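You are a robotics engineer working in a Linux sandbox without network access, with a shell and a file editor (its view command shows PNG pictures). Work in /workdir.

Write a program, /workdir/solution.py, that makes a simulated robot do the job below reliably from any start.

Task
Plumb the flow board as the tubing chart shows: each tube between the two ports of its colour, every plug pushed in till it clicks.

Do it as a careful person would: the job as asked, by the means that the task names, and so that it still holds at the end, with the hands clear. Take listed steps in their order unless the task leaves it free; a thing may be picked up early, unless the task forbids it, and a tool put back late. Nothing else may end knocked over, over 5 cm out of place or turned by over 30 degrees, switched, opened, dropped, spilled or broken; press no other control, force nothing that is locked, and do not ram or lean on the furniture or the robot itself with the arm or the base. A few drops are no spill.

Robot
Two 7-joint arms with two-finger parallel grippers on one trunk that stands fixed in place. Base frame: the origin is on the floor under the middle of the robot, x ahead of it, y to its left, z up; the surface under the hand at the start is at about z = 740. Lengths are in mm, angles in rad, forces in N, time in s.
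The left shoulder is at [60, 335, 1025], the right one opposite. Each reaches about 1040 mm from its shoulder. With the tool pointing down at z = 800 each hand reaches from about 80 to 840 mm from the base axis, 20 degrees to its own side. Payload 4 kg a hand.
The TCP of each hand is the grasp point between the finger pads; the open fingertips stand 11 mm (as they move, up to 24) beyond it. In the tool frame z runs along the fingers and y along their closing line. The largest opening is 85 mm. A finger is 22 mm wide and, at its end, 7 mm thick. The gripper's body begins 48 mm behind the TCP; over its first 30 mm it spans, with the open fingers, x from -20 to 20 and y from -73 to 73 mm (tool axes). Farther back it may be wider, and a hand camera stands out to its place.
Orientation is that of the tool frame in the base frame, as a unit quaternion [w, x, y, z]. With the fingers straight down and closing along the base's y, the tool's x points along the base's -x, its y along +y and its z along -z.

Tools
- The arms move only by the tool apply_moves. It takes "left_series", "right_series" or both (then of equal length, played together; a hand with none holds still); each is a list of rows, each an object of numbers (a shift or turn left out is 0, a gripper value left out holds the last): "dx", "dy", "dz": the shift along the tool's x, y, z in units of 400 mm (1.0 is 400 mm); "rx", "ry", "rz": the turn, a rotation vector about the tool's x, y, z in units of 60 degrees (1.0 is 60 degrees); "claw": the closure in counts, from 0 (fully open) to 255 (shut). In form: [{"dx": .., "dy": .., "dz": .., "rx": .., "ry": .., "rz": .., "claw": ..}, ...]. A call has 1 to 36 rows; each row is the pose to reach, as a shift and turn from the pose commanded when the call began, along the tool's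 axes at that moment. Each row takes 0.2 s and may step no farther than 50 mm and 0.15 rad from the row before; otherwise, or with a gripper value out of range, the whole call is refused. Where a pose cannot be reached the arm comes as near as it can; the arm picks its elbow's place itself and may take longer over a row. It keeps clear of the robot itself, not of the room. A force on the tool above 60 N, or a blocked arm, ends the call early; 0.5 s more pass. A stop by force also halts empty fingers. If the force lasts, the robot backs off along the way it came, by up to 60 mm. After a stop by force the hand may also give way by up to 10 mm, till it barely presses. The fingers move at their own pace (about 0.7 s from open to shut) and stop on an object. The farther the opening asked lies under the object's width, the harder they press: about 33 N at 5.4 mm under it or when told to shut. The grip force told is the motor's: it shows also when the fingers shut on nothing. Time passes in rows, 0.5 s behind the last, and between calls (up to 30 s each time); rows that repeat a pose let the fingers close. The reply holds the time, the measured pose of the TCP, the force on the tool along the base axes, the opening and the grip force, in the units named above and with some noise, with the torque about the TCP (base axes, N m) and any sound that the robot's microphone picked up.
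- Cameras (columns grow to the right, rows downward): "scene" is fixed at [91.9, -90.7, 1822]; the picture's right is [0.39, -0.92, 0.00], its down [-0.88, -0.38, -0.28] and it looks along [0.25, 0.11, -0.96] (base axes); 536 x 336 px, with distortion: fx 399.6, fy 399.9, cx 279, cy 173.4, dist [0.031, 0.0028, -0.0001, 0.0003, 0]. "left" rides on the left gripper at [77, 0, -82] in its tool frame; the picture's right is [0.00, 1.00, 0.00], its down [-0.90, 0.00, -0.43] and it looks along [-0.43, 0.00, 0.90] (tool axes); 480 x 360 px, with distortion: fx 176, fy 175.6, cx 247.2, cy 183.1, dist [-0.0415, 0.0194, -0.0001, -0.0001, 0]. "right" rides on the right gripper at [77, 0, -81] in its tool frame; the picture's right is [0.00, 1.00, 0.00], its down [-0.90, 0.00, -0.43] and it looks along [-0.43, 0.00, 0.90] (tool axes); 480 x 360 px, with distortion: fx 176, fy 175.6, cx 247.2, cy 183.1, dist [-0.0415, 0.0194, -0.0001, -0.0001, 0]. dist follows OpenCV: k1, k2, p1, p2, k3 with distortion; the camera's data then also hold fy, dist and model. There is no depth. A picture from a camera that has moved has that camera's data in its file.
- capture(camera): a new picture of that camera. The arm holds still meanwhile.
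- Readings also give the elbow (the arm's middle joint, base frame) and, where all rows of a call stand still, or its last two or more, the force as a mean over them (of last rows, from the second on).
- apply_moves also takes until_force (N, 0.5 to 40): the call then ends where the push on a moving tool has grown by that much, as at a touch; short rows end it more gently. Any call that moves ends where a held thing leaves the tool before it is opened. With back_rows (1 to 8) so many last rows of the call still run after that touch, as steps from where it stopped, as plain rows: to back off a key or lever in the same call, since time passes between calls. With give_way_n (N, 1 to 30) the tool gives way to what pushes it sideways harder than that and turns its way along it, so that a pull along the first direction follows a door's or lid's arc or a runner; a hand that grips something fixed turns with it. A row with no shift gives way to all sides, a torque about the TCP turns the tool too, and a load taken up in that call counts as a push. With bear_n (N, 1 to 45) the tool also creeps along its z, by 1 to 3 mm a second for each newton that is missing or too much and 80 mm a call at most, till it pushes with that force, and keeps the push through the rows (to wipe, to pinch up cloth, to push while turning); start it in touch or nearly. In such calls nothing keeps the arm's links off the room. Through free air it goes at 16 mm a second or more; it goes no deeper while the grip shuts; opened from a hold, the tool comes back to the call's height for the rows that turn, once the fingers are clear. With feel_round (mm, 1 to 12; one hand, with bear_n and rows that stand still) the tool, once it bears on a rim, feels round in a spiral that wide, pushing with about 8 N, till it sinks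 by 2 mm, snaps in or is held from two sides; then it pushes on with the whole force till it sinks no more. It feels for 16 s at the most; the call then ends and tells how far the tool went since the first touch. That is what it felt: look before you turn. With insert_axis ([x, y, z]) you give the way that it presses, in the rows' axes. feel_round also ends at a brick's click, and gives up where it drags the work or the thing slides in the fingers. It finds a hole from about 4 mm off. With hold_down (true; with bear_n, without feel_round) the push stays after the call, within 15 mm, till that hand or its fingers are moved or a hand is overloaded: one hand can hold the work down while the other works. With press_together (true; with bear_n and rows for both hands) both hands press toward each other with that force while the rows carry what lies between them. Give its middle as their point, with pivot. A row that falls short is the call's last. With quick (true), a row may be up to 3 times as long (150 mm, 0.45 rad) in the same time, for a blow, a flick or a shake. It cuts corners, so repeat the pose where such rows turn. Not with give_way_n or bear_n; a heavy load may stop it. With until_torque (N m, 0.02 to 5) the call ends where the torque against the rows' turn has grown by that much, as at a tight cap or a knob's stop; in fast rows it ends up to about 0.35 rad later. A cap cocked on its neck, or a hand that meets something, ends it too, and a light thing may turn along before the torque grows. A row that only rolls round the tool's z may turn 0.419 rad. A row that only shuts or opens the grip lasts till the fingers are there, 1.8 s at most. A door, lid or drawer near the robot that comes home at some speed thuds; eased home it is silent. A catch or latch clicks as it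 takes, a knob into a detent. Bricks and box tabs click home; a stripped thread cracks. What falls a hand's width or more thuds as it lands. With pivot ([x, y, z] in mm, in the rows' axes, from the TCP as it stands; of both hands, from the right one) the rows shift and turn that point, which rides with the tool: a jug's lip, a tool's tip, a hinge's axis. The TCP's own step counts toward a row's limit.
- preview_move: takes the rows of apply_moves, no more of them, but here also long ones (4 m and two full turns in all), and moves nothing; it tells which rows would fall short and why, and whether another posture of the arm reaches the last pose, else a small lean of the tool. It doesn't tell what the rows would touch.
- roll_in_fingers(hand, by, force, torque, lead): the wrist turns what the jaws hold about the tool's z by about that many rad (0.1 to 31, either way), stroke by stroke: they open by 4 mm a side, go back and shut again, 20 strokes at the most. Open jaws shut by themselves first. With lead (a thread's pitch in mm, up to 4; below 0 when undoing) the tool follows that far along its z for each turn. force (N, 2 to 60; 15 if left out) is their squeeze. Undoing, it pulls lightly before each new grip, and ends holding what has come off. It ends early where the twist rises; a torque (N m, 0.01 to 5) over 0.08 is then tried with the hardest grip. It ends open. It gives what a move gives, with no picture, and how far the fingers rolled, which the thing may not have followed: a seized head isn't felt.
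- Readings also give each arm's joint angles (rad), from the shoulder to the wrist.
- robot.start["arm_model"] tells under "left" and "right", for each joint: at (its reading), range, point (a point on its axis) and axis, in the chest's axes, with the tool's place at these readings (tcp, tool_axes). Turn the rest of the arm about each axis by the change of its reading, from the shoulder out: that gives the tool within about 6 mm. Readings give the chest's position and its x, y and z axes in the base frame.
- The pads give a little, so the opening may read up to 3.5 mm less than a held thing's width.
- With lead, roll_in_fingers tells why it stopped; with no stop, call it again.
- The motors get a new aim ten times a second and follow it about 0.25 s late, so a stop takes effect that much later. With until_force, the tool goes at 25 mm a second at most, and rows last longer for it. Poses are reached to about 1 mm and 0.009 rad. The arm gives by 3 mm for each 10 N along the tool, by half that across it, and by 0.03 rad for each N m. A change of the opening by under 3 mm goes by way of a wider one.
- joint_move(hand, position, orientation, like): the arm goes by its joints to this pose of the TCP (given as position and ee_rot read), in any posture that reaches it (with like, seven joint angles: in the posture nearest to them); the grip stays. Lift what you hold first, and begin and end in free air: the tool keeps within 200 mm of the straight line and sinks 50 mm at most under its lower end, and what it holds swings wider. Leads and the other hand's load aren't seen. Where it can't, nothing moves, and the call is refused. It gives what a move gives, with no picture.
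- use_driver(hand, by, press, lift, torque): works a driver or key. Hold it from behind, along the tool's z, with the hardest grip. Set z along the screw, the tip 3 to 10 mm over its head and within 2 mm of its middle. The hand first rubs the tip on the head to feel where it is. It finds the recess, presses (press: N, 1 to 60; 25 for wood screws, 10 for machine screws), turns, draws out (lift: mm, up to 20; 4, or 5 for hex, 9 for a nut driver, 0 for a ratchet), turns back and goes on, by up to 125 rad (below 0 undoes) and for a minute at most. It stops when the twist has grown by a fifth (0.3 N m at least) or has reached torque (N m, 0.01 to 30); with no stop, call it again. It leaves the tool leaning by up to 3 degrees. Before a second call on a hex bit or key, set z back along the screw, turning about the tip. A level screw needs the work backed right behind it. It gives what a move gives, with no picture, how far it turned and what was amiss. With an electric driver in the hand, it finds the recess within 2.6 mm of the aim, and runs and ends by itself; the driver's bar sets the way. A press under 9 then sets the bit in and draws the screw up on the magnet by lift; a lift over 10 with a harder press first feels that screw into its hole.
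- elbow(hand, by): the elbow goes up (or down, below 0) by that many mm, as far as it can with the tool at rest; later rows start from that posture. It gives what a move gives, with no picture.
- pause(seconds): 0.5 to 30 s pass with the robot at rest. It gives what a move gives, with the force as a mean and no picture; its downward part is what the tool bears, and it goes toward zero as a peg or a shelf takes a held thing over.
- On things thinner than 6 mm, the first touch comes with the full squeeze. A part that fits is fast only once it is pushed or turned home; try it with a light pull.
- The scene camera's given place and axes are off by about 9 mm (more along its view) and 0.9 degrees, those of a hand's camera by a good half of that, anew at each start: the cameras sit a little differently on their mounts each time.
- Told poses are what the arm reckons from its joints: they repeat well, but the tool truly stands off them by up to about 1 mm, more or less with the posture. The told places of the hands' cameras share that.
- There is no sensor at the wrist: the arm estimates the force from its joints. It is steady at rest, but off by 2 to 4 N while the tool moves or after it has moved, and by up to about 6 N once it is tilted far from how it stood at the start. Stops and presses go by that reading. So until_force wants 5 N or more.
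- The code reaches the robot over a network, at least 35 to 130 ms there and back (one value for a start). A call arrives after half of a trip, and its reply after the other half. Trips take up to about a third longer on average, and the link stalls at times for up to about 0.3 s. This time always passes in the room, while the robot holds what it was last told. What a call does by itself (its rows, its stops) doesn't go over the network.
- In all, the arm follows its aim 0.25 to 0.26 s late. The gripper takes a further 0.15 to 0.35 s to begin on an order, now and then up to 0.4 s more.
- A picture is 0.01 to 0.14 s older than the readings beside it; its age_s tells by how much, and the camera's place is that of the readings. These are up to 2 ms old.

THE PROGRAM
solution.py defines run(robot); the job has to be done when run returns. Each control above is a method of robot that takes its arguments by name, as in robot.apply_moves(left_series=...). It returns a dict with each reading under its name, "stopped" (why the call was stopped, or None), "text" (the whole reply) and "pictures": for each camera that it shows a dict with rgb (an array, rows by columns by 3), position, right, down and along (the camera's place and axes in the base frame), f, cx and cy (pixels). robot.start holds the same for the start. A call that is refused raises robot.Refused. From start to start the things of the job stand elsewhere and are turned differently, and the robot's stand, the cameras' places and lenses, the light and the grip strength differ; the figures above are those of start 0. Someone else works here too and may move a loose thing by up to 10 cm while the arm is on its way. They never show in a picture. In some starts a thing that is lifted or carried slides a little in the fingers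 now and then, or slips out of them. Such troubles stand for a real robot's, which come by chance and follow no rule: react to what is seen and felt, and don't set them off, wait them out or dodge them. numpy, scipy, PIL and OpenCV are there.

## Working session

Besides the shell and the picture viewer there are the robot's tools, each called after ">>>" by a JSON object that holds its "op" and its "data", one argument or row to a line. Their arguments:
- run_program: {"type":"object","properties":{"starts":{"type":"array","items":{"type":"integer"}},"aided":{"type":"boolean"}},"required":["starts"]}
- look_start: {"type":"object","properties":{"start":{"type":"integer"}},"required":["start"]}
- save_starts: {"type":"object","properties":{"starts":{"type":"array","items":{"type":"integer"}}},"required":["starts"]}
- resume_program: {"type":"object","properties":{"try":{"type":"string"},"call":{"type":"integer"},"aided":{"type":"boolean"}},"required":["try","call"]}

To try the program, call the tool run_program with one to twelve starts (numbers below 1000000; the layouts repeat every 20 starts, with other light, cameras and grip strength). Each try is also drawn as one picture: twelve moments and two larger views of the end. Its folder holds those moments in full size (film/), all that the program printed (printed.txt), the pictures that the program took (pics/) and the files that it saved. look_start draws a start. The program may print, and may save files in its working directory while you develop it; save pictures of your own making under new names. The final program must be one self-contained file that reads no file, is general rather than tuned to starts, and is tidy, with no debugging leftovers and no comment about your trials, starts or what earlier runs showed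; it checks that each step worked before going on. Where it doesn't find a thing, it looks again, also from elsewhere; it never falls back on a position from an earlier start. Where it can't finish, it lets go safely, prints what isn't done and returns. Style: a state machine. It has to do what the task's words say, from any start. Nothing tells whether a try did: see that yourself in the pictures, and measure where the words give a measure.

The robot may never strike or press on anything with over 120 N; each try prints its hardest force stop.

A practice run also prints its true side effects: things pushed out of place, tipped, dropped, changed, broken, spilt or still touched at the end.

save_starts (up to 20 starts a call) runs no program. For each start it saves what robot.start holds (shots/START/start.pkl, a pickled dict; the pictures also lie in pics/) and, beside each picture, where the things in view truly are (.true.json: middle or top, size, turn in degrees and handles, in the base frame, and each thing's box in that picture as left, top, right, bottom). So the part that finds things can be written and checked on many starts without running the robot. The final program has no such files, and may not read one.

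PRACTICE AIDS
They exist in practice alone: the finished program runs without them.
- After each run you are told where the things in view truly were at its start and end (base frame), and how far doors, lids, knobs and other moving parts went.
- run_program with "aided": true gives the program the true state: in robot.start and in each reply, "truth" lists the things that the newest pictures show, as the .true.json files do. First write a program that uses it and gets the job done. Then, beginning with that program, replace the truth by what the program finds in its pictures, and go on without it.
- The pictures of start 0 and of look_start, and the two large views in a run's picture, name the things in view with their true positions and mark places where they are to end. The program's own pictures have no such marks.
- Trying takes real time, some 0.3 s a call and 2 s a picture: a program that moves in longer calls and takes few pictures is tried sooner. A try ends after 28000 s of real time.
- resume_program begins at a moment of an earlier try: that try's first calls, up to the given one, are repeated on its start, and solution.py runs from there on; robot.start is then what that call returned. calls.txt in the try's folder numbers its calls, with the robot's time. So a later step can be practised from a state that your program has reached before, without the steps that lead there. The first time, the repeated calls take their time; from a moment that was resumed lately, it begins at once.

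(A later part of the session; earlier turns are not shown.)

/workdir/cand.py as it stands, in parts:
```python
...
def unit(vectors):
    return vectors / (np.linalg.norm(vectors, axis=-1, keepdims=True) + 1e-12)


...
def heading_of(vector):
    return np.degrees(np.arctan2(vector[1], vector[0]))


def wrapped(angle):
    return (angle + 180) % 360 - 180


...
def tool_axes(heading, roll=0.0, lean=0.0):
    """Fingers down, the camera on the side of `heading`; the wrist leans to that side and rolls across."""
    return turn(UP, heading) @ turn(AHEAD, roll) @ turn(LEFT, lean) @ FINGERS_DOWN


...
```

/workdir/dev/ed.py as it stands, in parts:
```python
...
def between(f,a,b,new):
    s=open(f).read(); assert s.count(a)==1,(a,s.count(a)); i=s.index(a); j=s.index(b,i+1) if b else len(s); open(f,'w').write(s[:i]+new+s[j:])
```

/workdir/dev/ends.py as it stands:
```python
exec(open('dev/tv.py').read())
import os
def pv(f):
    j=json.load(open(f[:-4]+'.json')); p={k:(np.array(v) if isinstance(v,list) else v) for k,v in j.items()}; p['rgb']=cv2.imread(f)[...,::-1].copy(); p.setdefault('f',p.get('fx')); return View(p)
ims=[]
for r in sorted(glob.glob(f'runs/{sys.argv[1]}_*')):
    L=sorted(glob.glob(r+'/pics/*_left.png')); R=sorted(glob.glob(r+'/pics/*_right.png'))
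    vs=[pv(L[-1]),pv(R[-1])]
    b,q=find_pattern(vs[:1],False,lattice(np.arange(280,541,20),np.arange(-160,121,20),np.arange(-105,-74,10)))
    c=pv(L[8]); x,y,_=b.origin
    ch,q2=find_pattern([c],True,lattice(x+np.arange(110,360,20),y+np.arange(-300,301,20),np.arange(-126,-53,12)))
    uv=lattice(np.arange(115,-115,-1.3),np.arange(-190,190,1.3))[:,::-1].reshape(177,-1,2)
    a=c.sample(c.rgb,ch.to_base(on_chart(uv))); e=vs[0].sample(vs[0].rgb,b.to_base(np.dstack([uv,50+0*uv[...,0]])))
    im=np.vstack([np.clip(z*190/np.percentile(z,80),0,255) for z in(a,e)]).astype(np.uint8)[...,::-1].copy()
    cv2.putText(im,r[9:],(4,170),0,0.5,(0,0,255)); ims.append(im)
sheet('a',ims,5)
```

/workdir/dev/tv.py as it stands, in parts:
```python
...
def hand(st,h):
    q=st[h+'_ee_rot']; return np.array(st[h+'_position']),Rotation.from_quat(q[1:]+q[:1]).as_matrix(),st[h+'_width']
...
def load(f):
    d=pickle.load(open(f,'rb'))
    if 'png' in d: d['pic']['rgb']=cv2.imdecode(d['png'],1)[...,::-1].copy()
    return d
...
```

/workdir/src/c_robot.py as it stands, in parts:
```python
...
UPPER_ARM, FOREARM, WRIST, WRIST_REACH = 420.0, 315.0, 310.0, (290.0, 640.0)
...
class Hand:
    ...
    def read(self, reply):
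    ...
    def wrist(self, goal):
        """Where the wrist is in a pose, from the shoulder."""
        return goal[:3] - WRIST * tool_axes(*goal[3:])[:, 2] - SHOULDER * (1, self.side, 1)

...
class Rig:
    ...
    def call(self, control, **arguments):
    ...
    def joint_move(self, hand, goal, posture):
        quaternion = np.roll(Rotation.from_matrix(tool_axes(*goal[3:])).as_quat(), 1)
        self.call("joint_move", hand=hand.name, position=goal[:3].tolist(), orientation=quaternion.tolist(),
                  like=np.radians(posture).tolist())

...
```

```bash
cd /workdir && cat src/c_robot.py; cat mk.py
```

```text
# ---------------------------------------------------------------- the robot

OPEN, WIDE, AJAR, NARROW, SHUT = 85.0, 60.0, 30.0, 23.0, 0.0
PAD_CORNER = np.array([11.0, 0.0, 24.0])
ROW_SHIFT, ROW_TURN, ROWS_PER_CALL = 42.0, 7.5, 22
SWING_ROWS = 5  # a hanging tube's period; moves that are smoothed over it don't set it swinging
SHOULDER = np.array([60.0, 335.0, 1025.0])
UPPER_ARM, FOREARM, WRIST, WRIST_REACH = 420.0, 315.0, 310.0, (290.0, 640.0)
ELBOW_OUT = 65.0  # nearer to the shoulder's axis than this, the elbow starts to wander round it


class Setback(Exception):
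    """A step didn't work out."""


def pose(place, heading, lean=0.0, point=(0, 0, 0), roll=0.0):
    """The pose (TCP, heading, roll, lean) that brings a point of the tool frame to `place`."""
    return np.array([*(place - tool_axes(heading, roll, lean) @ point), heading, roll, lean])


def shifted(goal, shift):
    return goal + np.append(shift, (0, 0, 0))


class Hand:
    """One arm's readings, its camera's calibration and what it holds."""

    def __init__(self, name, side):
        self.name, self.side = name, side
        self.heading = 0.0
        self.mount, self.gains = np.zeros(6), np.ones(3)
        self.board = None  # the board's frame as this arm reckons it
        self.plug = None  # the held plug, in the tool frame
        self.ready = False  # whether that plug is held so that it can be pushed in

    def read(self, reply):
        if f"{self.name}_position" not in reply:
            return
        self.position, self.elbow = np.array([reply[f"{self.name}_position"], reply[f"{self.name}_elbow"]])
        self.axes = Rotation.from_quat(np.roll(reply[f"{self.name}_ee_rot"], -1)).as_matrix()
        self.width, self.joints = reply[f"{self.name}_width"], reply[f"{self.name}_joint angles"]
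        heading, self.roll, self.lean = Rotation.from_matrix(self.axes @ FINGERS_DOWN).as_euler("ZXY", True)
        self.heading += wrapped(heading - self.heading)
        self.ready = self.ready and self.on_plug
        if not (self.on_plug or self.on_tube):
            self.plug = None

    @property
    def pose(self):
        return pose(self.position, self.heading, self.lean, roll=self.roll)

    @property
    def on_plug(self):
        return -3.5 < self.width - 2 * BODY[2] < 1.5

    @property
    def on_tube(self):
        return 1 < self.width <= 2 * BODY[2] - 3.5

    @property
    def flipped(self):
        """Whether the wrist is bent backward."""
        return self.joints[5] < 0

    @property
    def twisted(self):
        """Whether the elbow has swung far round or the wrist has flipped."""
        return abs(self.joints[2]) > 1.5 or self.flipped

    @property
    def tip(self):
        return self.position + self.axes @ self.plug.tip

    @property
    def slant(self):
        """The lean at which the held plug points straight down."""
        return np.degrees(np.arctan2(self.plug.axis[0], self.plug.axis[2]))

    def hold(self, plug):
        """Note that the hand has this plug; the pads centre it and turn it into their plane."""
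        flat = np.array([1, 0, 1])
        self.plug = Plug((plug.middle - self.position) @ self.axes * flat, unit(plug.axis @ self.axes * flat))
        pads_end = (PAD_CORNER - self.plug.middle) @ self.plug.axis
        self.ready = self.on_plug and 5 < self.slant < 55 and 2 < pads_end < BODY[1]

    def wrist(self, goal):
        """Where the wrist is in a pose, from the shoulder."""
        return goal[:3] - WRIST * tool_axes(*goal[3:])[:, 2] - SHOULDER * (1, self.side, 1)

    def eased(self, goal):
        """A pose, shifted so that the wrist is neither too near the shoulder nor too far from it."""
        wrist = self.wrist(goal)
        out = np.linalg.norm(wrist[:2])
        near, far = np.sqrt(np.maximum(np.square(WRIST_REACH) - wrist[2] ** 2, 0))
        near = max(near, ELBOW_OUT + np.sqrt(max(FOREARM ** 2 - (UPPER_ARM - wrist[2]) ** 2, 0)))
        return shifted(goal, (np.clip(out, near, far) - out) * level(heading_of(wrist)))

    def row(self, goal, width):
        """The row of apply_moves that leads from here to a pose."""
        shift = (goal[:3] - self.position) @ self.axes / 400
        twist = Rotation.from_matrix(self.axes.T @ tool_axes(*goal[3:])).as_rotvec(degrees=True) / 60
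        row = dict(zip(("dx", "dy", "dz", "rx", "ry", "rz"), map(float, (*shift, *twist))))
        return row if width is None else {**row, "claw": claw(width)}


def claw(width):
    return round(255 * max(1 - width / OPEN, 0))


class Rig:
    """The robot's controls, in poses of the base frame."""

    def __init__(self, robot):
        self.robot = robot
        self.hands = (Hand("left", 1), Hand("right", -1))
        self.heard = Counter()
        for hand in self.hands:
            hand.read(robot.start)

    def other(self, hand):
        return self.hands[hand is self.hands[0]]

    def call(self, control, **arguments):
        try:
            reply = getattr(self.robot, control)(**arguments)
        except self.robot.Refused as refusal:
            raise Setback(f"{control} was refused: {refusal}") from refusal
        self.heard.update(re.findall(r"\w+", str(reply.get("heard"))))
        for hand in self.hands:
            hand.read(reply)
        return reply

    def capture(self, camera):
        return self.call("capture", camera=camera)["pictures"][camera]

    def look(self, hand):
        return View(self.capture(hand.name), hand.mount, hand.gains, (hand.position, hand.axes, hand.width))

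    def move(self, *legs, widths=None, step=ROW_SHIFT, hold=0, touching=False, **options):
        """Go through the legs, each {hand: pose}; unless `touching`, the hands have to arrive. Was the way free?"""
        rows = [{hand: hand.pose for leg in legs for hand in leg}]
        holders = {hand: hand.width for hand in rows[0] if hand.plug}
        for leg in legs:
            start = rows[-1]
            ways = {hand: leg.get(hand, start[hand]) - start[hand] for hand in start}
            count = 1 + int(max(max(np.linalg.norm(way[:3]) / step, np.linalg.norm(way[3:]) / ROW_TURN)
                                for way in ways.values()))
            rows += [{hand: start[hand] + ways[hand] * (k + 1) / count for hand in start} for k in range(count)]
        if holders and not touching:
            padded = rows[:1] * (SWING_ROWS - 1) + rows + rows[-1:] * (SWING_ROWS - 1)
            rows = [{hand: np.mean([row[hand] for row in padded[k:k + SWING_ROWS]], axis=0) for hand in rows[0]}
                    for k in range(len(rows) + SWING_ROWS - 1)]
        rows = rows[1:] + rows[-1:] * hold
        for first in range(0, len(rows), ROWS_PER_CALL):
            part = rows[first:first + ROWS_PER_CALL]
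            series = {f"{hand.name}_series": [hand.row(row[hand], (widths or {}).get(hand)) for row in part]
                      for hand in part[0]}
            stop = self.call("apply_moves", **series, **options)["stopped"] or ""
            self.check_holds(holders, stop)
            for hand, goal in part[-1].items():
                if not touching and (stop or np.abs(hand.pose - goal).max() > 8):
                    raise Setback(f"the {hand.name} hand didn't arrive: {stop or 'out of reach'}")
            if "force" in stop:
                return False
        return True

    def check_holds(self, widths, stop):
        """See that the hands still hold their plugs. A loose one is let go: squeezed on, it would shoot out."""
        for hand in self.hands:
            if f"({hand.name} hand): the held thing left" in stop:
                self.grip(hand, AJAR)
            if hand in widths and (not hand.plug or hand.width < widths[hand] - 3):
                raise Setback(f"the plug slipped from the {hand.name} hand")

    def nudge(self, hand, shift, **options):
        """Shift the hand's aim, whether or not the hand can follow."""
        self.move({hand: shifted(hand.pose, shift)}, touching=True, **options)

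    def grip(self, hand, width):
        self.call("apply_moves", **{f"{hand.name}_series": [{"claw": claw(width)}]})

    def take(self, hand, plug, by_tube=False):
        self.grip(hand, SHUT)
        if not (hand.on_plug or by_tube and hand.on_tube):
            raise Setback(f"the {hand.name} hand shut to {hand.width} mm, not on a plug")
        hand.hold(plug)

    def reaches(self, hand, *goals):
        """Whether the arm can go through these poses."""
        way = np.vstack([np.linspace(a, b, 5)[1:] for a, b in itertools.pairwise((hand.pose, *goals))])
        series = {f"{hand.name}_series": [hand.row(row, None) for row in way]}
        return "fall short" not in self.call("preview_move", **series)["text"]

    def joint_move(self, hand, goal, posture):
        quaternion = np.roll(Rotation.from_matrix(tool_axes(*goal[3:])).as_quat(), 1)
        self.call("joint_move", hand=hand.name, position=goal[:3].tolist(), orientation=quaternion.tolist(),
                  like=np.radians(posture).tolist())

    def bend_wrist(self, hand, axis, angle):
        """Swing the tool round the wrist, about an axis of the tool frame."""
        rows = [dict(zip(("rx", "ry", "rz"), map(float, axis * part / 60))) for part in np.linspace(0, angle, 30)]
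        self.call("apply_moves", **{f"{hand.name}_series": rows}, pivot=[0, 0, -WRIST])

    def unflip(self, hand):
        """Stretch the wrist till it is nearly straight, turn it over and bend it back."""
        axis = unit(np.cross((0, 0, 1), (hand.position - hand.elbow) @ hand.axes))
        angle = max(-np.degrees(hand.joints[5]) - 20, 0)
        self.bend_wrist(hand, axis, angle)
        *arm, forearm, bend, flange = np.degrees(hand.joints)
        try:
            self.joint_move(hand, hand.pose, [*arm, wrapped(forearm + 180), -bend, wrapped(flange + 180)])
        finally:
            self.bend_wrist(hand, axis, -angle)

    def straighten(self, hand, goal):
        """Bring the hand to a pose by its joints, so that the elbow is up and the wrist unwound."""
        if hand.flipped:
            self.unflip(hand)
        swing, twist = -hand.side * np.array([heading_of(hand.wrist(goal)), goal[3]])
        self.joint_move(hand, goal, [swing, 14, 0, 86, 0, 80, twist - swing])
        hand.heading = wrapped(hand.heading)
"""mk.py final | dev [stop-expr] [run call]"""
import sys,re,pickle,base64
src=''.join(open(f'/workdir/src/{n}.py').read() for n in('a_model','b_vision','c_robot','d_job'))
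if sys.argv[1]=='final':
    src=re.sub(r'(?m)^ *say\(.*\n','',src)
else:
    stop=sys.argv[2] if len(sys.argv)>2 else 'False'; res=None
    if len(sys.argv)>3: res=base64.b64encode(pickle.dumps(pickle.load(open(sys.argv[3]+'/snaps.pkl','rb'))[int(sys.argv[4])])).decode()
    src+=open('/workdir/dev/log.py').read()+f'_RESUME={res!r}\n_STOP=lambda job,state: {stop}\n'
compile(src,'solution.py','exec'); open('/workdir/solution.py','w').write(src)
```

```bash
cd /workdir && sed -n 288,372p src/d_job.py; cat dev/probe7.py; cat dev/log.py
```

```text
                    hand = self.hands[int(plug.middle[1] < self.board.origin[1])]
                    if plug.score > 0.15:
                        sighted += [(grasp.merit + plug.score, hand, plug.middle)
                                    for grasp in self.grasps(hand, view, [plug])[:1]]
            for _, hand, place in sorted(sighted, key=lambda entry: -entry[0])[:2]:
                yield hand, place

    def look_closely(self, hand, place):
        """Go above the best plug near a place; the grasp on it as two near views show it, or None."""
        rig = self.rig
        rig.move({hand: self.cleared(hand, pose(place + 170 * UP, hand.side * 70), UP)}, widths={hand: WIDE}, hold=1)
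        above = rig.look(hand)
        plugs = [plug for plug in find_lying(above, self.colour, hand.board, self.chart)
                 if plug.distance(place) < 150]
        plugs = [plug for plug in plugs[:3] if plug.score > max(0.25, 0.6 * plugs[0].score)]
        for _ in range(2):
            grasp = next((grasp for grasp in self.grasps(hand, above, plugs)
                          if rig.reaches(hand, *self.approach(hand, grasp), grasp.pose(hand))), None)
            if not grasp:
                break
            high, near = self.approach(hand, grasp)
            say("loops", [round(self.among_loops(p)) for a, b in ((hand.pose, high), (high, near), (near, grasp.pose(hand))) for p in np.linspace(a, b, 4)[1:]])
            rig.move({hand: high}, {hand: near}, hold=1)
            views = [above, rig.look(hand)]
            flat = fit_plug(views, self.colour, grasp.plug, LYING)
            propped = find_propped(views, self.colour, grasp.plug)
            say("fit", flat, grasp.way[:2], grasp.shift)
            say("propped", propped)
            plug = propped if propped and propped.score > flat.score + 0.17 else flat
            plug.middle[2] = max(plug.middle[2], hand.board.origin[2] + BODY[2])
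            if plug.score < 0.38:
                break
            grasp.plug, plugs = plug, [plug]
            if abs(wrapped(grasp.pose(hand)[3] - hand.heading)) < 35 and self.room(grasp.pose(hand)):
                return grasp
            rig.move({hand: high})
        return None

    def pick_up(self):
        rig = self.rig
        for hand, place in self.sighted_plugs():
            if grasp := self.look_closely(hand, place):
                break
            self.missed.append(place)
            self.park(hand)
        else:
            raise Setback("no plug of this tube can be got at")
        plug, goal = grasp.plug, grasp.pose(hand)
        self.missed.append(plug.middle)
        goal[3] = hand.heading + wrapped(goal[3] - hand.heading)
        rig.move({hand: shifted(goal, 30 * UP)}, widths={hand: NARROW}, hold=3)
        rig.move({hand: goal}, touching=True, until_force=10)
        rig.take(hand, plug, by_tube=grasp.shift < NECK[0])
        say("held", hand.plug, hand.ready)
        high = pose(plug.middle + 340 * UP - 50 * plug.axis, np.clip(hand.heading, -130, 130))
        rig.move({hand: shifted(hand.pose, 60 * UP)}, {hand: hand.eased(high)}, step=CARRY_STEP)
        say(rig.look(hand).focal)
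        return self.next_for_tube()

    # -- getting both plugs ready

    def catch_place(self, holder):
        return np.array([np.clip(self.board.origin[0] + 20, 405, 430), holder.side * 50, CATCH_Z])

    def hanging_pose(self, hand):
        """The pose at which the held tube arches toward the other hand, down to the catch place."""
        if hand.slant > 0:
            heading, lean, aside = hand.side * 90, np.clip(hand.slant - 27, 12, 30), 42
        else:
            heading, lean, aside = -hand.side * 90, -25, -52
        drop = np.interp(abs(hand.slant - lean), (0, 27, 65, 90), (235, 264, 283, 295)) - 25 * hand.on_tube
        return pose(self.catch_place(hand) + aside * level(heading) + drop * UP, heading, lean, hand.plug.middle)

    def wait_till_still(self, hand):
        """A view of the hanging tube at rest."""
        view = self.rig.look(hand)
        for seconds in (0.7, 2.2, 0.7, 4.2, 0.7, 6.2, 0.7, 8.2, 0.7):
            self.rig.call("pause", seconds=seconds)
            before, view = view, self.rig.look(hand)
            if not stirred(before, view, self.colour):
                break
        return view

    def sight_hanging(self, hand, place):
        """The plug that hangs near a place, and the two views that show it."""

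def run(robot):
    rig = Rig(robot); L, R = rig.hands
    orig = rig.call
    def call(control, **a):
        r = orig(control, **a)
        print("   ", control, r["time"], R.pose.round(), R.joints, R.width, r.get("heard"), (r["stopped"] or "")[:70], "out of reach" in r["text"])
        return r
    rig.call = call
    print(R.pose.round(), R.joints)
    try:
        if R.position[2] < 1000:
            rig.move({R: shifted(R.pose, 60 * UP)}, {R: R.eased(pose(np.append(R.position[:2], 1087), R.heading))}, touching=True)
        rig.straighten(R, R.eased(pose(R.position, np.clip(R.heading, -90, 90))))
    except Setback as e:
        print(e)


# ---- dev logging
import pickle as _pk, time as _tm
_LOG=open('log.txt','w'); _T0=_tm.time(); _ST={}; _N=[0]; _CAPS={}
def say(*a):
    with np.printoptions(precision=2,suppress=True,linewidth=200): print('   #',*a,file=_LOG,flush=True)
_call=Rig.call
def _logged(self,control,**kw):
    if not _ST: _ST.update({k:v for k,v in self.robot.start.items() if k!='pictures'})
    _N[0]+=1
    try: rep=_call(self,control,**kw)
    except Setback as e:
        print(_N[0],'REFUSED',e,file=_LOG,flush=True); raise
    _ST.update({k:v for k,v in rep.items() if k!='pictures'})
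    head='%d t%.1f r%.0f %s'%(_N[0],_ST['time'],_tm.time()-_T0,control.replace('apply_',''))
    if control=='capture':
        c=kw['camera']; pic=rep['pictures'][c]; h=[x for x in self.hands if x.name==c]
        name='c%03d_%s'%(_N[0],c)
        d=dict(pic={k:v for k,v in pic.items() if k!='rgb'},png=cv2.imencode('.png',pic['rgb'][...,::-1])[1],state={k:v for k,v in _ST.items() if k!='arm_model'})
        if h: d.update(mount=h[0].mount,gains=h[0].gains,board=h[0].board and (*h[0].board.origin,h[0].board.yaw),plug=h[0].plug and (h[0].plug.middle,h[0].plug.axis))
        j=_JOB[0]; d.update(colour=getattr(j,'colour',None),chart=j.chart and (*j.chart.origin,j.chart.yaw),step=_JOB[1])
        _pk.dump(d,open(name+'.pkl','wb')); print(head,name,file=_LOG,flush=True)
    else:
        hs=[h for h in self.hands if h.name+'_series' in kw or kw.get('hand')==h.name]
        extra=[x for x in rep['text'].split('\n') if not x.startswith(('left_','right_','chest','time','left joints','right joints'))]
        opts={k:v for k,v in kw.items() if k in('until_force','bear_n','feel_round','seconds')}
        print(head,*['| %s %s h%.0f r%.0f l%.0f F%s w%.1f g%.0f q%s'%(h.name[0].upper(),h.position.tolist(),h.heading,h.roll,h.lean,np.round(_ST[h.name+'_force']).astype(int).tolist(),h.width,_ST[h.name+'_grasp_force'],np.round(_ST[h.name+'_joint angles'],1).tolist()) for h in hs],opts or '',extra or '',file=_LOG,flush=True)
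    return rep
Rig.call=_logged
_JOB=[None,None]
def _snap(job):
    def fr(f): return f and (*f.origin,f.yaw)
    def enc(v):
        if isinstance(v,Frame): return ('F',fr(v))
        if isinstance(v,Plug): return ('P',(v.middle,v.axis,v.score))
        if isinstance(v,Hand): return ('H',v.name)
        if isinstance(v,State): return ('S',v.name)
        if isinstance(v,Counter): return ('C',[((k[0],k[1].name) if isinstance(k,tuple) else k,n) for k,n in v.items()])
        if isinstance(v,list): return ('L',[enc(x) for x in v])
        return ('V',set(v) if isinstance(v,set) else v)
    return dict(heard=dict(job.rig.heard),job={k:enc(v) for k,v in vars(job).items() if k not in('rig','hands')},hands=[{k:enc(v) for k,v in vars(h).items()} for h in job.rig.hands])
def _restore(job,snap):
    def dec(e):
        t,v=e
        return Counter({(k[0],State[k[1]]) if isinstance(k,tuple) else k:n for k,n in v}) if t=='C' else State[v] if t=='S' else Frame(*v) if t=='F' else Plug(*v) if t=='P' else job.rig.hands[v=='right'] if t=='H' else [dec(x) for x in v] if t=='L' else v
    for k,e in snap['job'].items(): setattr(job,k,dec(e))
    job.rig.heard=Counter(snap.get('heard') or dict(snap=len(job.seated)))
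    for h,d in zip(job.rig.hands,snap['hands']):
        for k,e in d.items(): setattr(h,k,dec(e))
_SNAPS={}
_step=Job.step
def _lstep(self,state):
    _JOB[:]=self,state.name
    if _RESUME and not _SNAPS:
        import base64
        snap=_pk.loads(base64.b64decode(_RESUME)); _restore(self,snap); state=State[snap['state']]; _N[0]=snap['n']; _JOB[1]=state.name
    _SNAPS[_N[0]]=dict(_snap(self),state=state.name,n=_N[0]); _pk.dump(_SNAPS,open('snaps.pkl','wb'))
    print('==',state.name,getattr(self,'colour',None),'after call',_N[0],file=_LOG,flush=True)
    if _STOP(self,state): return State.DONE
    return _step(self,state)
Job.step=_lstep
_print=print
def print(*a,**k):
    if 'file' not in k: _print('!!',*a,file=_LOG,flush=True)
    _print(*a,**k)
```

```bash
cd /workdir && cat src/a_model.py; cat runs/048_start317/printed.txt; python dev/ends.py 048
```

```text
"""Plumb the flow board as its tubing chart shows.

The program finds the board, calibrates both hand cameras on its ports and reads the chart.
For each tube, one hand lifts a plug so that the other plug hangs tip down, where the second
hand takes it. If the first hand's hold doesn't suit for pushing, the hands change roles and
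it takes its plug anew in the same way. Then both plugs are pushed into their ports till they
click. At the end the cameras check every port. Lengths are in mm, angles in degrees.
"""
import contextlib
import itertools
import re
from collections import Counter
from dataclasses import dataclass
from enum import Enum, auto

import cv2
import numpy as np
from scipy.ndimage import maximum_filter
from scipy.optimize import least_squares
from scipy.spatial.transform import Rotation

# ---------------------------------------------------------------- the things of the job

TABLE_Z = 740.0
COLOURS = ("red", "yellow", "green", "blue", "black")

# Board frame: u to the right along the long side, v away from the robot, z up from the table.
PLATE_HALF = (175.0, 98.0)
PLATE_TOP = 17.0
PORT_TOP = 45.0
PORTS = {
    "pump": (-140, 30), "injector 1": (-77, -33), "injector 2": (-77, 13),
    "injector 3": (-31, 13), "injector 4": (-31, -33), "column in": (20, 60),
    "column out": (145, 60), "cell in": (85, -15), "cell out": (130, -15), "waste": (40, -68),
}
RINGED_PORTS = [name for name in PORTS if not name.startswith("column")]
RING_RADIUS, HOLE_RADIUS = 9.0, 3.0
# Middle, half size, corner radius, height, colour on the board, colour on the chart.
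BLOCKS = [
    ((-140, 45), (22.5, 42.5), 0, 45, (55, 115, 120), (95, 155, 145)),
    ((-54, -10), (50, 50), 50, 45, (75, 75, 85), (150, 150, 150)),
    ((82, 60), (48, 7), 0, 39, (125, 85, 170), (130, 130, 130)),
    ((20, 60), (15, 15), 0, 45, (225, 195, 150), (170, 140, 95)),
    ((145, 60), (15, 15), 0, 45, (225, 195, 150), (170, 140, 95)),
    ((108, -22), (41, 25), 0, 45, (95, 98, 112), (140, 140, 145)),
    ((40, -68), (18, 18), 0, 45, (230, 125, 45), (195, 125, 65)),
]
PLATE_RGB, PAPER_RGB = (165, 162, 162), (190, 182, 165)

# The chart is a leaning sheet with an enlarged drawing of the board.
CHART_HALF_WIDTH, CHART_LENGTH, CHART_DEPTH, CHART_LEAN = 210.0, 300.0, 195.0, 62.0
CHART_SCALE, CHART_MIDDLE = 1.1, 167.0

# Parts of a plug: from and to along its axis (0 is its middle, the tip is ahead), and radius.
NECK, BODY, TIP = (-20.0, -14.0, 3.5), (-14.0, 10.0, 7.0), (10.0, 20.0, 2.5)
TUBE_RADIUS = 1.6
LOOP_REACH = 135.0  # a seated tube stays this near to the point between the necks of its plugs

UP = np.array([0.0, 0.0, 1.0])
AHEAD = np.array([1.0, 0.0, 0.0])
LEFT = np.array([0.0, 1.0, 0.0])
FINGERS_DOWN = np.diag([1.0, -1.0, -1.0])


# ---------------------------------------------------------------- geometry

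def unit(vectors):
    return vectors / (np.linalg.norm(vectors, axis=-1, keepdims=True) + 1e-12)


def level(heading):
    """The level unit vector with this heading."""
    angle = np.radians(heading)
    return np.stack([np.cos(angle), np.sin(angle), 0 * angle], axis=-1)


def heading_of(vector):
    return np.degrees(np.arctan2(vector[1], vector[0]))


def wrapped(angle):
    return (angle + 180) % 360 - 180


def turn(axis, angle):
    return Rotation.from_rotvec(np.radians(angle) * axis).as_matrix()


def tool_axes(heading, roll=0.0, lean=0.0):
    """Fingers down, the camera on the side of `heading`; the wrist leans to that side and rolls across."""
    return turn(UP, heading) @ turn(AHEAD, roll) @ turn(LEFT, lean) @ FINGERS_DOWN


def lattice(*ranges):
    return np.stack(np.meshgrid(*ranges, indexing="ij"), axis=-1).reshape(-1, len(ranges))


def climb(score, start, spread, rounds=10, count=300):
    """Maximise a vectorised score near `start` by the cross-entropy method."""
    random = np.random.default_rng(0)
    best = middle = np.array(start, float)
    spread = np.array(spread, float)
    for _ in range(rounds):
        tries = np.vstack([best, middle + spread * random.standard_normal((count, len(best)))])
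        scores = score(tries)
        elite = tries[np.argsort(-scores)[:count // 12]]
        best, middle = elite[0], elite.mean(axis=0)
        spread = 0.3 * spread + 0.7 * elite.std(axis=0)
    return best, scores.max()


class Frame:
    """The place of a thing that stands on the table."""

    def __init__(self, x, y, z, yaw):
        self.origin = np.array([x, y, z], float)
        self.yaw = yaw
        self.axes = turn(UP, yaw)

    def to_base(self, points):
        return self.origin + np.asarray(points, float) @ self.axes.T

    def to_local(self, points):
        return (points - self.origin) @ self.axes


@dataclass
class Plug:
    middle: np.ndarray
    axis: np.ndarray
    score: float = 0.0

    @property
    def tip(self):
        return self.middle + TIP[1] * self.axis

    def distance(self, place):
        return np.linalg.norm(self.middle - place)


def port_place(board, name):
    return board.to_base([*PORTS[name], PORT_TOP])


def seated_plug(board, name):
    return Plug(port_place(board, name) + BODY[1] * UP, -UP)


def outline_gap(points, middle, half, radius=0.0):
    """Distance of points from a rounded rectangle, negative inside."""
    over = np.abs(points[..., :2] - middle) - half + radius
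    return np.linalg.norm(np.maximum(over, 0), axis=-1) + np.minimum(over.max(axis=-1), 0) - radius


def board_height(local, margin=0.0, plugged=()):
    """Height of the board, with plugs in these ports, over the table at points of its own frame."""
    height = PLATE_TOP * (outline_gap(local, (0, 0), PLATE_HALF) < margin)
    for middle, half, radius, top, _, _ in BLOCKS:
        height = np.maximum(height, top * (outline_gap(local, middle, half, radius) < margin))
    for name in plugged:
        on_plug = outline_gap(local, PORTS[name], BODY[2], BODY[2]) < margin
        height = np.maximum(height, (PORT_TOP + BODY[1] - NECK[0]) * on_plug)
    return height


def chart_height(local, margin):
    """Height of the chart over the table at points of its frame, whose origin is at its foot."""
    lean = np.radians(CHART_LEAN)
    rise = np.clip((local[..., 1] + margin) * np.tan(lean), 0, CHART_LENGTH * np.sin(lean) + margin)
    half = (CHART_HALF_WIDTH, CHART_DEPTH / 2)
    return rise * (outline_gap(local, (0, CHART_DEPTH / 2), half) < margin)


def on_chart(uv):
    """Where points of the board are drawn, in the chart's frame."""
    lean = np.radians(CHART_LEAN)
    rise = CHART_MIDDLE + CHART_SCALE * uv[..., 1]
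    return np.stack([CHART_SCALE * uv[..., 0], rise * np.cos(lean), rise * np.sin(lean)], axis=-1)


def finger_end(width):
    """How far the fingertips stand beyond the TCP at this opening."""
    return np.interp(width, (0, 14, 35, 60, 85), (24.2, 24.0, 23.0, 18.8, 11.0))


def finger_boxes(width):
    """Boxes around both fingers and their links, as (low, high) for tool x, y and z."""
    end, half = finger_end(width), width / 2
    boxes = [((-11, 11), (half - 0.5, half + 10), (end - 38, end)),
             ((-14, 14), (half + 2, half + 26), (end - 56, end - 36)),
             ((-14, 14), (half + 8, min(half + 44, 73)), (end - 64, end - 44)),
             ((-20, 20), (0, 73), (-80, -46))]
    return boxes + [(x, (-y[1], -y[0]), z) for x, y, z in boxes]


def hand_points(width):
    """Points all over the hand, its camera and its wrist, in the tool frame."""
    bulk = [((-50, 45), (-45, 45), (-360, -80)), ((45, 98), (-25, 25), (-125, -78)),
            ((45, 85), (-50, 50), (-200, -140))]
    return np.vstack([lattice(*(np.linspace(*span, 5) for span in box))
                      for box in finger_boxes(width) + bulk])

catch (red): the right hand didn't arrive: out of reach
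catch (red): the right hand didn't arrive: out of reach
put_down (red): the right hand didn't arrive: out of reach
catch (red): the right hand didn't arrive: out of reach
catch (red): the right hand didn't arrive: out of reach
put_down (red): the right hand didn't arrive: out of reach
catch (red): the right hand didn't arrive: out of reach
catch (red): the right hand didn't arrive: out of reach
put_down (red): the right hand didn't arrive: out of reach
catch (red): the right hand didn't arrive: out of reach
catch (red): the right hand didn't arrive: out of reach
put_down (red): the right hand didn't arrive: out of reach
put_down (red): the right hand didn't arrive: out of reach
put_down (red): the right hand didn't arrive: out of reach
put_down (red): the right hand didn't arrive: out of reach
finish: the right hand didn't arrive: out of reach
Not plumbed: red.
```

View /workdir/v/a.png

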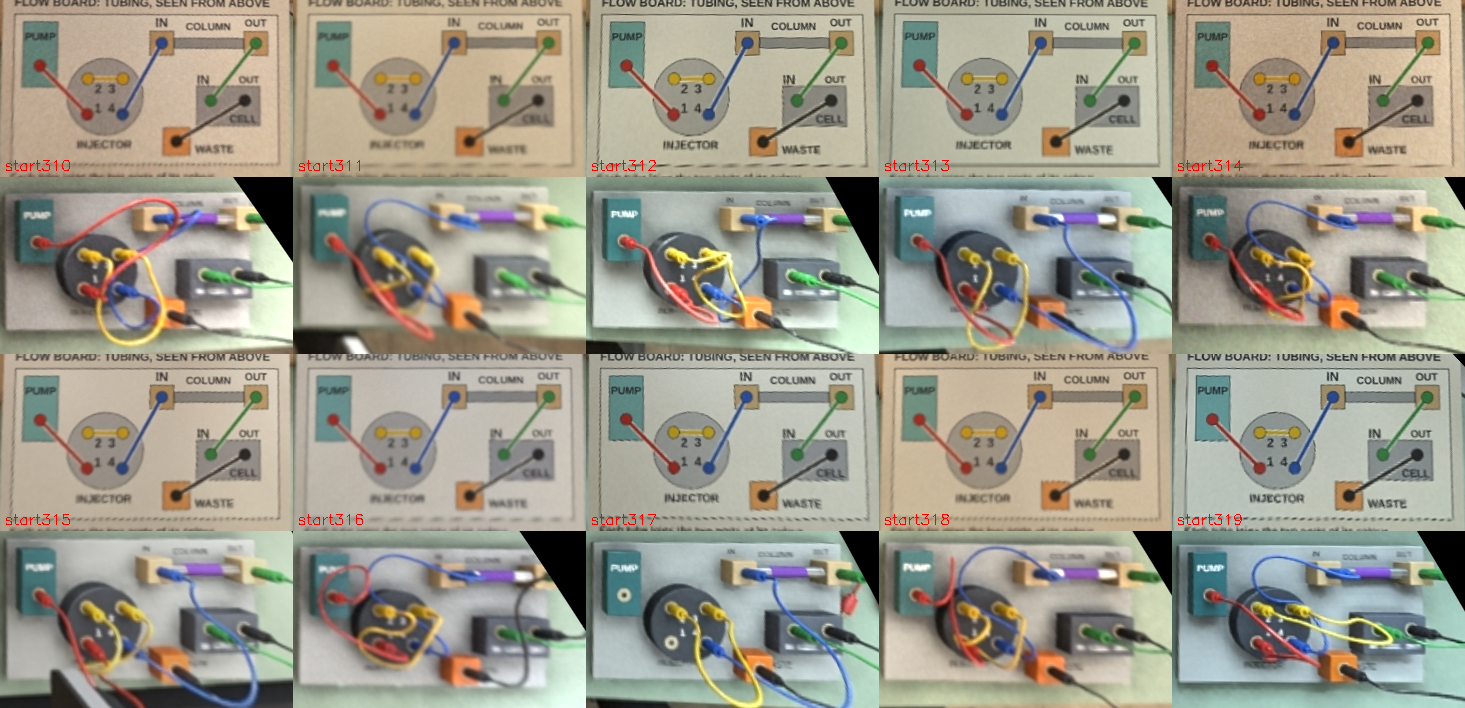

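```bash
cd /workdir && ls runs | tail -20; ls runs/048_start317; sed -n 255,275p runs/048_start317/calls.txt | cut -c1-200; for d in runs/049* runs/05*; do echo $d; cat $d/printed.txt | cut -c1-260; done; python - <<'E'
import pickle,glob
f=sorted(glob.glob('shots/*/start.pkl'))[0]
d=pickle.load(open(f,'rb'))
import pprint; pprint.pprint(d['arm_model']['right'])
E
```

```text
044_start150
044_start200
045_start146
046_start141
047_start115
048_start310
048_start311
048_start312
048_start313
048_start314
048_start315
048_start316
048_start317
048_start318
048_start319
049_start317
050_start317
051_start317
052_start317
053_start317
calls.txt
film
film.png
pics
printed.txt
solution.py
255 474.1 s apply_moves
256 475.7 s apply_moves
257 475.7 s capture
258 475.8 s capture
259 483.7 s apply_moves
260 483.7 s capture
261 487.1 s preview_move
262 491.8 s apply_moves
263 491.8 s capture
264 494.2 s apply_moves
265 496.0 s apply_moves
266 497.3 s apply_moves
267 501.5 s apply_moves
268 503.9 s apply_moves
269 504.6 s apply_moves
270 505.6 s apply_moves
271 506.5 s apply_moves
272 507.3 s apply_moves
273 508.2 s apply_moves
274 509.1 s apply_moves
275 509.9 s apply_moves
runs/049_start317
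time: 503.8
left_position: [433.8, 339.8, 1070.7]
left_ee_rot: [-0.003, 1.0, 0.002, 0.0]
left_force: [0.1, -1.1, -1.2]
left_torque: [0.2, 0.43, -0.05]
left_width: 85.2
left_grasp_force: 0.1
left_joint angles: [0.093, 0.152, 0.14, 1.613, -0.016, 1.377, 0.045]
left_elbow: [125.0, 329.0, 1441.0]
right_position: [408.5, -183.9, 1230.3]
right_ee_rot: [-0.091, 0.798, 0.583, 0.126]
right_force: [1.2, 0.5, 0.1]
right_torque: [-0.12, 0.13, 0.15]
right_width: 13.5
right_grasp_force: 31.7
right_joint angles: [-0.469, 0.873, -2.339, 1.25, -2.21, -2.047, 3.063]
right_elbow: [337.0, -488.9, 1299.1]
right hand out of reach, approached as far as the arm can: row 9 (row 9: joint 6, 7 at its end (1 is at the shoulder); short by 15.0 mm and 0.087 rad)
right joints allow a turn about the tool's z of: [6.283, 0.0]
chest position: [-0.0, 0.0, 1024.8]
chest axes: [[1.0, 0.0, 0.0], [0.0, 1.0, 0.0], [0.0, 0.0, 1.0]]
[array([ 434.,  340., 1071.,    0.,    0.,   -0.]), array([ 408., -184., 1230.,   72.,   -0.,  -18.])]
runs/050_start317
time: 501.5
left_position: [433.8, 339.9, 1070.7]
left_ee_rot: [-0.003, 1.0, 0.002, 0.0]
left_force: [-0.7, -1.1, 0.0]
left_torque: [0.26, 0.18, 0.03]
left_width: 85.2
left_grasp_force: 0.1
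left_joint angles: [0.093, 0.152, 0.14, 1.613, -0.016, 1.377, 0.045]
left_elbow: [125.0, 329.0, 1441.0]
right_position: [447.7, -182.8, 1087.3]
right_ee_rot: [-0.001, 0.968, 0.251, 0.002]
right_force: [1.2, 0.5, -1.1]
right_torque: [-0.08, 0.02, -0.03]
right_width: 13.5
right_grasp_force: 31.7
right_joint angles: [-0.443, 0.719, -1.625, 1.419, -2.41, -1.716, 2.581]
right_elbow: [301.0, -457.9, 1346.1]
right joints allow a turn about the tool's z of: [6.109, -0.698]
chest position: [-0.0, 0.0, 1024.8]
chest axes: [[1.0, 0.0, 0.0], [0.0, 1.0, 0.0], [0.0, 0.0, 1.0]]
[array([ 434.,  340., 1071.,    0.,    0.,   -0.]), array([ 448., -183., 1087.,   29.,    0.,   -0.])]
runs/051_start317
[ 448. -183. 1087.   29.    0.    0.] joint_move was refused: it found no way there; nothing moved
[ 448. -183. 1087.  -45.    0.    0.] joint_move was refused: it found no way there; nothing moved
[ 448. -183. 1187.    0.    0.    0.] joint_move was refused: it found no way there; nothing moved
[ 430. -300. 1150.    0.    0.    0.] joint_move was refused: it found no way there; nothing moved
[ 550. -335. 1100.    0.    0.    0.] joint_move was refused: it found no way there; nothing moved
runs/052_start317
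[ 448. -183. 1087.   29.    0.   -0.] [-0.443, 0.719, -1.625, 1.419, -2.41, -1.716, 2.581]
    apply_moves 508.0 [ 588.   85. 1335.   55.   32.  -76.] [-0.408, 0.845, -1.796, 1.417, -2.058, -0.483, 2.34] 13.5 None  False
    apply_moves 514.6 [ 447. -183. 1087.   29.    0.   -0.] [-0.443, 0.726, -1.634, 1.419, -2.407, -1.723, 2.576] 13.5 None  False
joint_move was refused: it found no way there; nothing moved
runs/053_start317
[ 408. -184. 1230.   72.   -0.  -18.] [-0.469, 0.873, -2.339, 1.25, -2.21, -2.047, 3.063]
    apply_moves 510.4 [ 439.    0. 1657.   79.    3. -115.] [-0.239, 1.004, -2.602, 1.251, -1.651, -0.628, 2.808] 13.5 None  False
    apply_moves 517.0 [ 408. -185. 1230.   72.    0.  -18.] [-0.468, 0.873, -2.34, 1.25, -2.211, -2.051, 3.063] 13.5 None  False
joint_move was refused: it found no way there; nothing moved
{'at': [-0.11362, 0.33214, -0.76812, 1.48528, 0.23143, 1.41651, 2.47976],
 'axis': [[0.0, 0.0, 1.0],
          [0.1134, 0.9935, 0.0],
          [-0.324, 0.037, -0.9453],
          [-0.5709, 0.7891, 0.2265],
          [-0.7793, -0.6077, 0.1529],
          [-0.615, 0.7886, -0.0002],
          [-0.0007, -0.0003, 1.0]],
 'point': [[60.0, -330.0, -128.4],
           [59.4, -335.3, 0.0],
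           [126.8, -349.5, 198.9],
           [191.3, -352.2, 399.2],
           [350.1, -220.5, 368.8],
           [432.6, -156.0, 352.6],
           [432.6, -155.8, 185.1]],
 'range': [[-3.05433, 3.05433],
           [-2.19911, 2.19911],
           [-3.05433, 3.05433],
           [0.03491, 2.53073],
           [-3.05433, 3.05433],
           [-2.04204, 2.04204],
           [-3.05433, 3.05433]],
 'slides': [False, False, False, False, False, False, False],
 'tcp': [432.7, -155.8, 43.1],
 'tool_axes': [[-1.0, -0.0005, -0.0007],
               [-0.0005, 1.0, 0.0003],
               [0.0007, 0.0003, -1.0]]}
```

```bash
cd /workdir && cat > /tmp/e.py <<'E'
exec(open('dev/ed.py').read())
between(C,'    def joint_move(self, hand, goal, posture):','        hand.heading = wrapped(hand.heading)','''    def stretch_wrist(self, hand):
        """Swing the tool round the wrist till it is about in line with the forearm."""
        axis = unit(np.cross((0, 0, 1), (hand.position - hand.elbow) @ hand.axes))
        turns = np.linspace(0, axis * np.degrees(abs(hand.joints[5])) / 60, 30)
        rows = [dict(zip(("rx", "ry", "rz"), map(float, twist))) for twist in turns]
        self.call("apply_moves", **{f"{hand.name}_series": rows}, pivot=[0, 0, -WRIST])

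    def straighten(self, hand, goal):
        """Bring the hand to a pose by its joints, so that the elbow is up and the wrist unwound."""
        if hand.flipped:
            self.stretch_wrist(hand)
        quaternion = np.roll(Rotation.from_matrix(tool_axes(*goal[3:])).as_quat(), 1)
        swing, twist = -hand.side * np.radians([heading_of(hand.wrist(goal)), goal[3]])
        self.call("joint_move", hand=hand.name, position=goal[:3].tolist(), orientation=quaternion.tolist(),
                  like=[float(swing), 0.25, 0.0, 1.5, 0.0, 1.4, float(twist - swing)])
''')
E
cat dev/ed.py; python /tmp/e.py; tail -25 src/c_robot.py; python mk.py final; cp solution.py cand.py; cat cand.py dev/probe7.py > solution.py
```

```text
A,B,C,D=('/workdir/src/%s.py'%n for n in('a_model','b_vision','c_robot','d_job'))
def sub(f,a,b):
    s=open(f).read(); assert s.count(a)==1,(f,a,s.count(a)); open(f,'w').write(s.replace(a,b))
def between(f,a,b,new):
    s=open(f).read(); assert s.count(a)==1,(a,s.count(a)); i=s.index(a); j=s.index(b,i+1) if b else len(s); open(f,'w').write(s[:i]+new+s[j:])
            raise Setback(f"the {hand.name} hand shut to {hand.width} mm, not on a plug")
        hand.hold(plug)

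    def reaches(self, hand, *goals):
        """Whether the arm can go through these poses."""
        way = np.vstack([np.linspace(a, b, 5)[1:] for a, b in itertools.pairwise((hand.pose, *goals))])
        series = {f"{hand.name}_series": [hand.row(row, None) for row in way]}
        return "fall short" not in self.call("preview_move", **series)["text"]

    def stretch_wrist(self, hand):
        """Swing the tool round the wrist till it is about in line with the forearm."""
        axis = unit(np.cross((0, 0, 1), (hand.position - hand.elbow) @ hand.axes))
        turns = np.linspace(0, axis * np.degrees(abs(hand.joints[5])) / 60, 30)
        rows = [dict(zip(("rx", "ry", "rz"), map(float, twist))) for twist in turns]
        self.call("apply_moves", **{f"{hand.name}_series": rows}, pivot=[0, 0, -WRIST])

    def straighten(self, hand, goal):
        """Bring the hand to a pose by its joints, so that the elbow is up and the wrist unwound."""
        if hand.flipped:
            self.stretch_wrist(hand)
        quaternion = np.roll(Rotation.from_matrix(tool_axes(*goal[3:])).as_quat(), 1)
        swing, twist = -hand.side * np.radians([heading_of(hand.wrist(goal)), goal[3]])
        self.call("joint_move", hand=hand.name, position=goal[:3].tolist(), orientation=quaternion.tolist(),
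                  like=[float(swing), 0.25, 0.0, 1.5, 0.0, 1.4, float(twist - swing)])
        hand.heading = wrapped(hand.heading)
```

>>> {"op": "resume_program", "data": {
  "try": "runs/048_start317",
  "call": 267
}}

```text
start 317: the program ran to its end; ended at 508 s after 2 calls; force stops 0; side effects: flow red tube b is still touched; picture: runs/054_start317/film.png
truly, at the start (base frame, mm): red tube middle [496.0, -171.0, 744.0]; red tube plug middle [398.0, -163.0, 747.0], turned 105.0 degrees; red tube plug middle [415.0, -227.0, 747.0], turned 105.0 degrees; yellow tube middle [517.0, -213.0, 743.0]; yellow tube plug middle [521.0, -55.0, 747.0], turned 81.0 degrees; yellow tube plug middle [513.0, -371.0, 747.0], turned 176.0 degrees; blue tube middle [398.0, -337.0, 743.0]; blue tube plug middle [301.0, -329.0, 747.0], turned 103.0 degrees; blue tube plug middle [318.0, -392.0, 747.0], turned 103.0 degrees; green tube middle [472.0, 435.0, 743.0]; green tube plug middle [375.0, 450.0, 747.0], turned 99.0 degrees; green tube plug middle [388.0, 385.0, 747.0], turned 99.0 degrees; black tube middle [529.0, 323.0, 743.0]; black tube plug middle [433.0, 343.0, 747.0], turned 96.0 degrees; black tube plug middle [442.0, 278.0, 747.0], turned 96.0 degrees; flow board middle [391.0, 50.0, 762.0], turned -88.0 degrees
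truly, at the end (base frame, mm): red tube middle [643.0, 141.0, 1348.0]; red tube plug middle [641.0, 152.0, 1182.0], turned 162.0 degrees; red tube plug middle [599.0, 107.0, 1443.0], turned 77.0 degrees; yellow tube middle [386.0, 126.0, 873.0]; yellow tube plug middle [401.0, 128.0, 795.0], turned 75.0 degrees; yellow tube plug middle [402.0, 81.0, 795.0], turned -72.0 degrees; blue tube middle [374.0, 19.0, 843.0]; blue tube plug middle [452.0, 32.0, 796.0], turned -71.0 degrees; blue tube plug middle [356.0, 79.0, 795.0], turned 49.0 degrees; green tube middle [384.0, -106.0, 843.0]; green tube plug middle [457.0, -93.0, 795.0], turned -55.0 degrees; green tube plug middle [380.0, -36.0, 795.0], turned 69.0 degrees; black tube middle [323.0, -77.0, 852.0]; black tube plug middle [324.0, 7.0, 795.0], turned 71.0 degrees; black tube plug middle [381.0, -81.0, 795.0], turned -93.0 degrees; flow board middle [391.0, 50.0, 762.0], turned -88.0 degrees
[ 448. -183. 1087.   29.    0.   -0.] [-0.443, 0.719, -1.625, 1.419, -2.41, -1.716, 2.581]
    apply_moves 508.2 [ 591.   87. 1442.   68.   32. -100.] [-0.435, 0.756, -1.674, 1.415, -1.915, -0.04, 2.114] 13.5 None  False
joint_move was refused: it found no way there; nothing moved
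```

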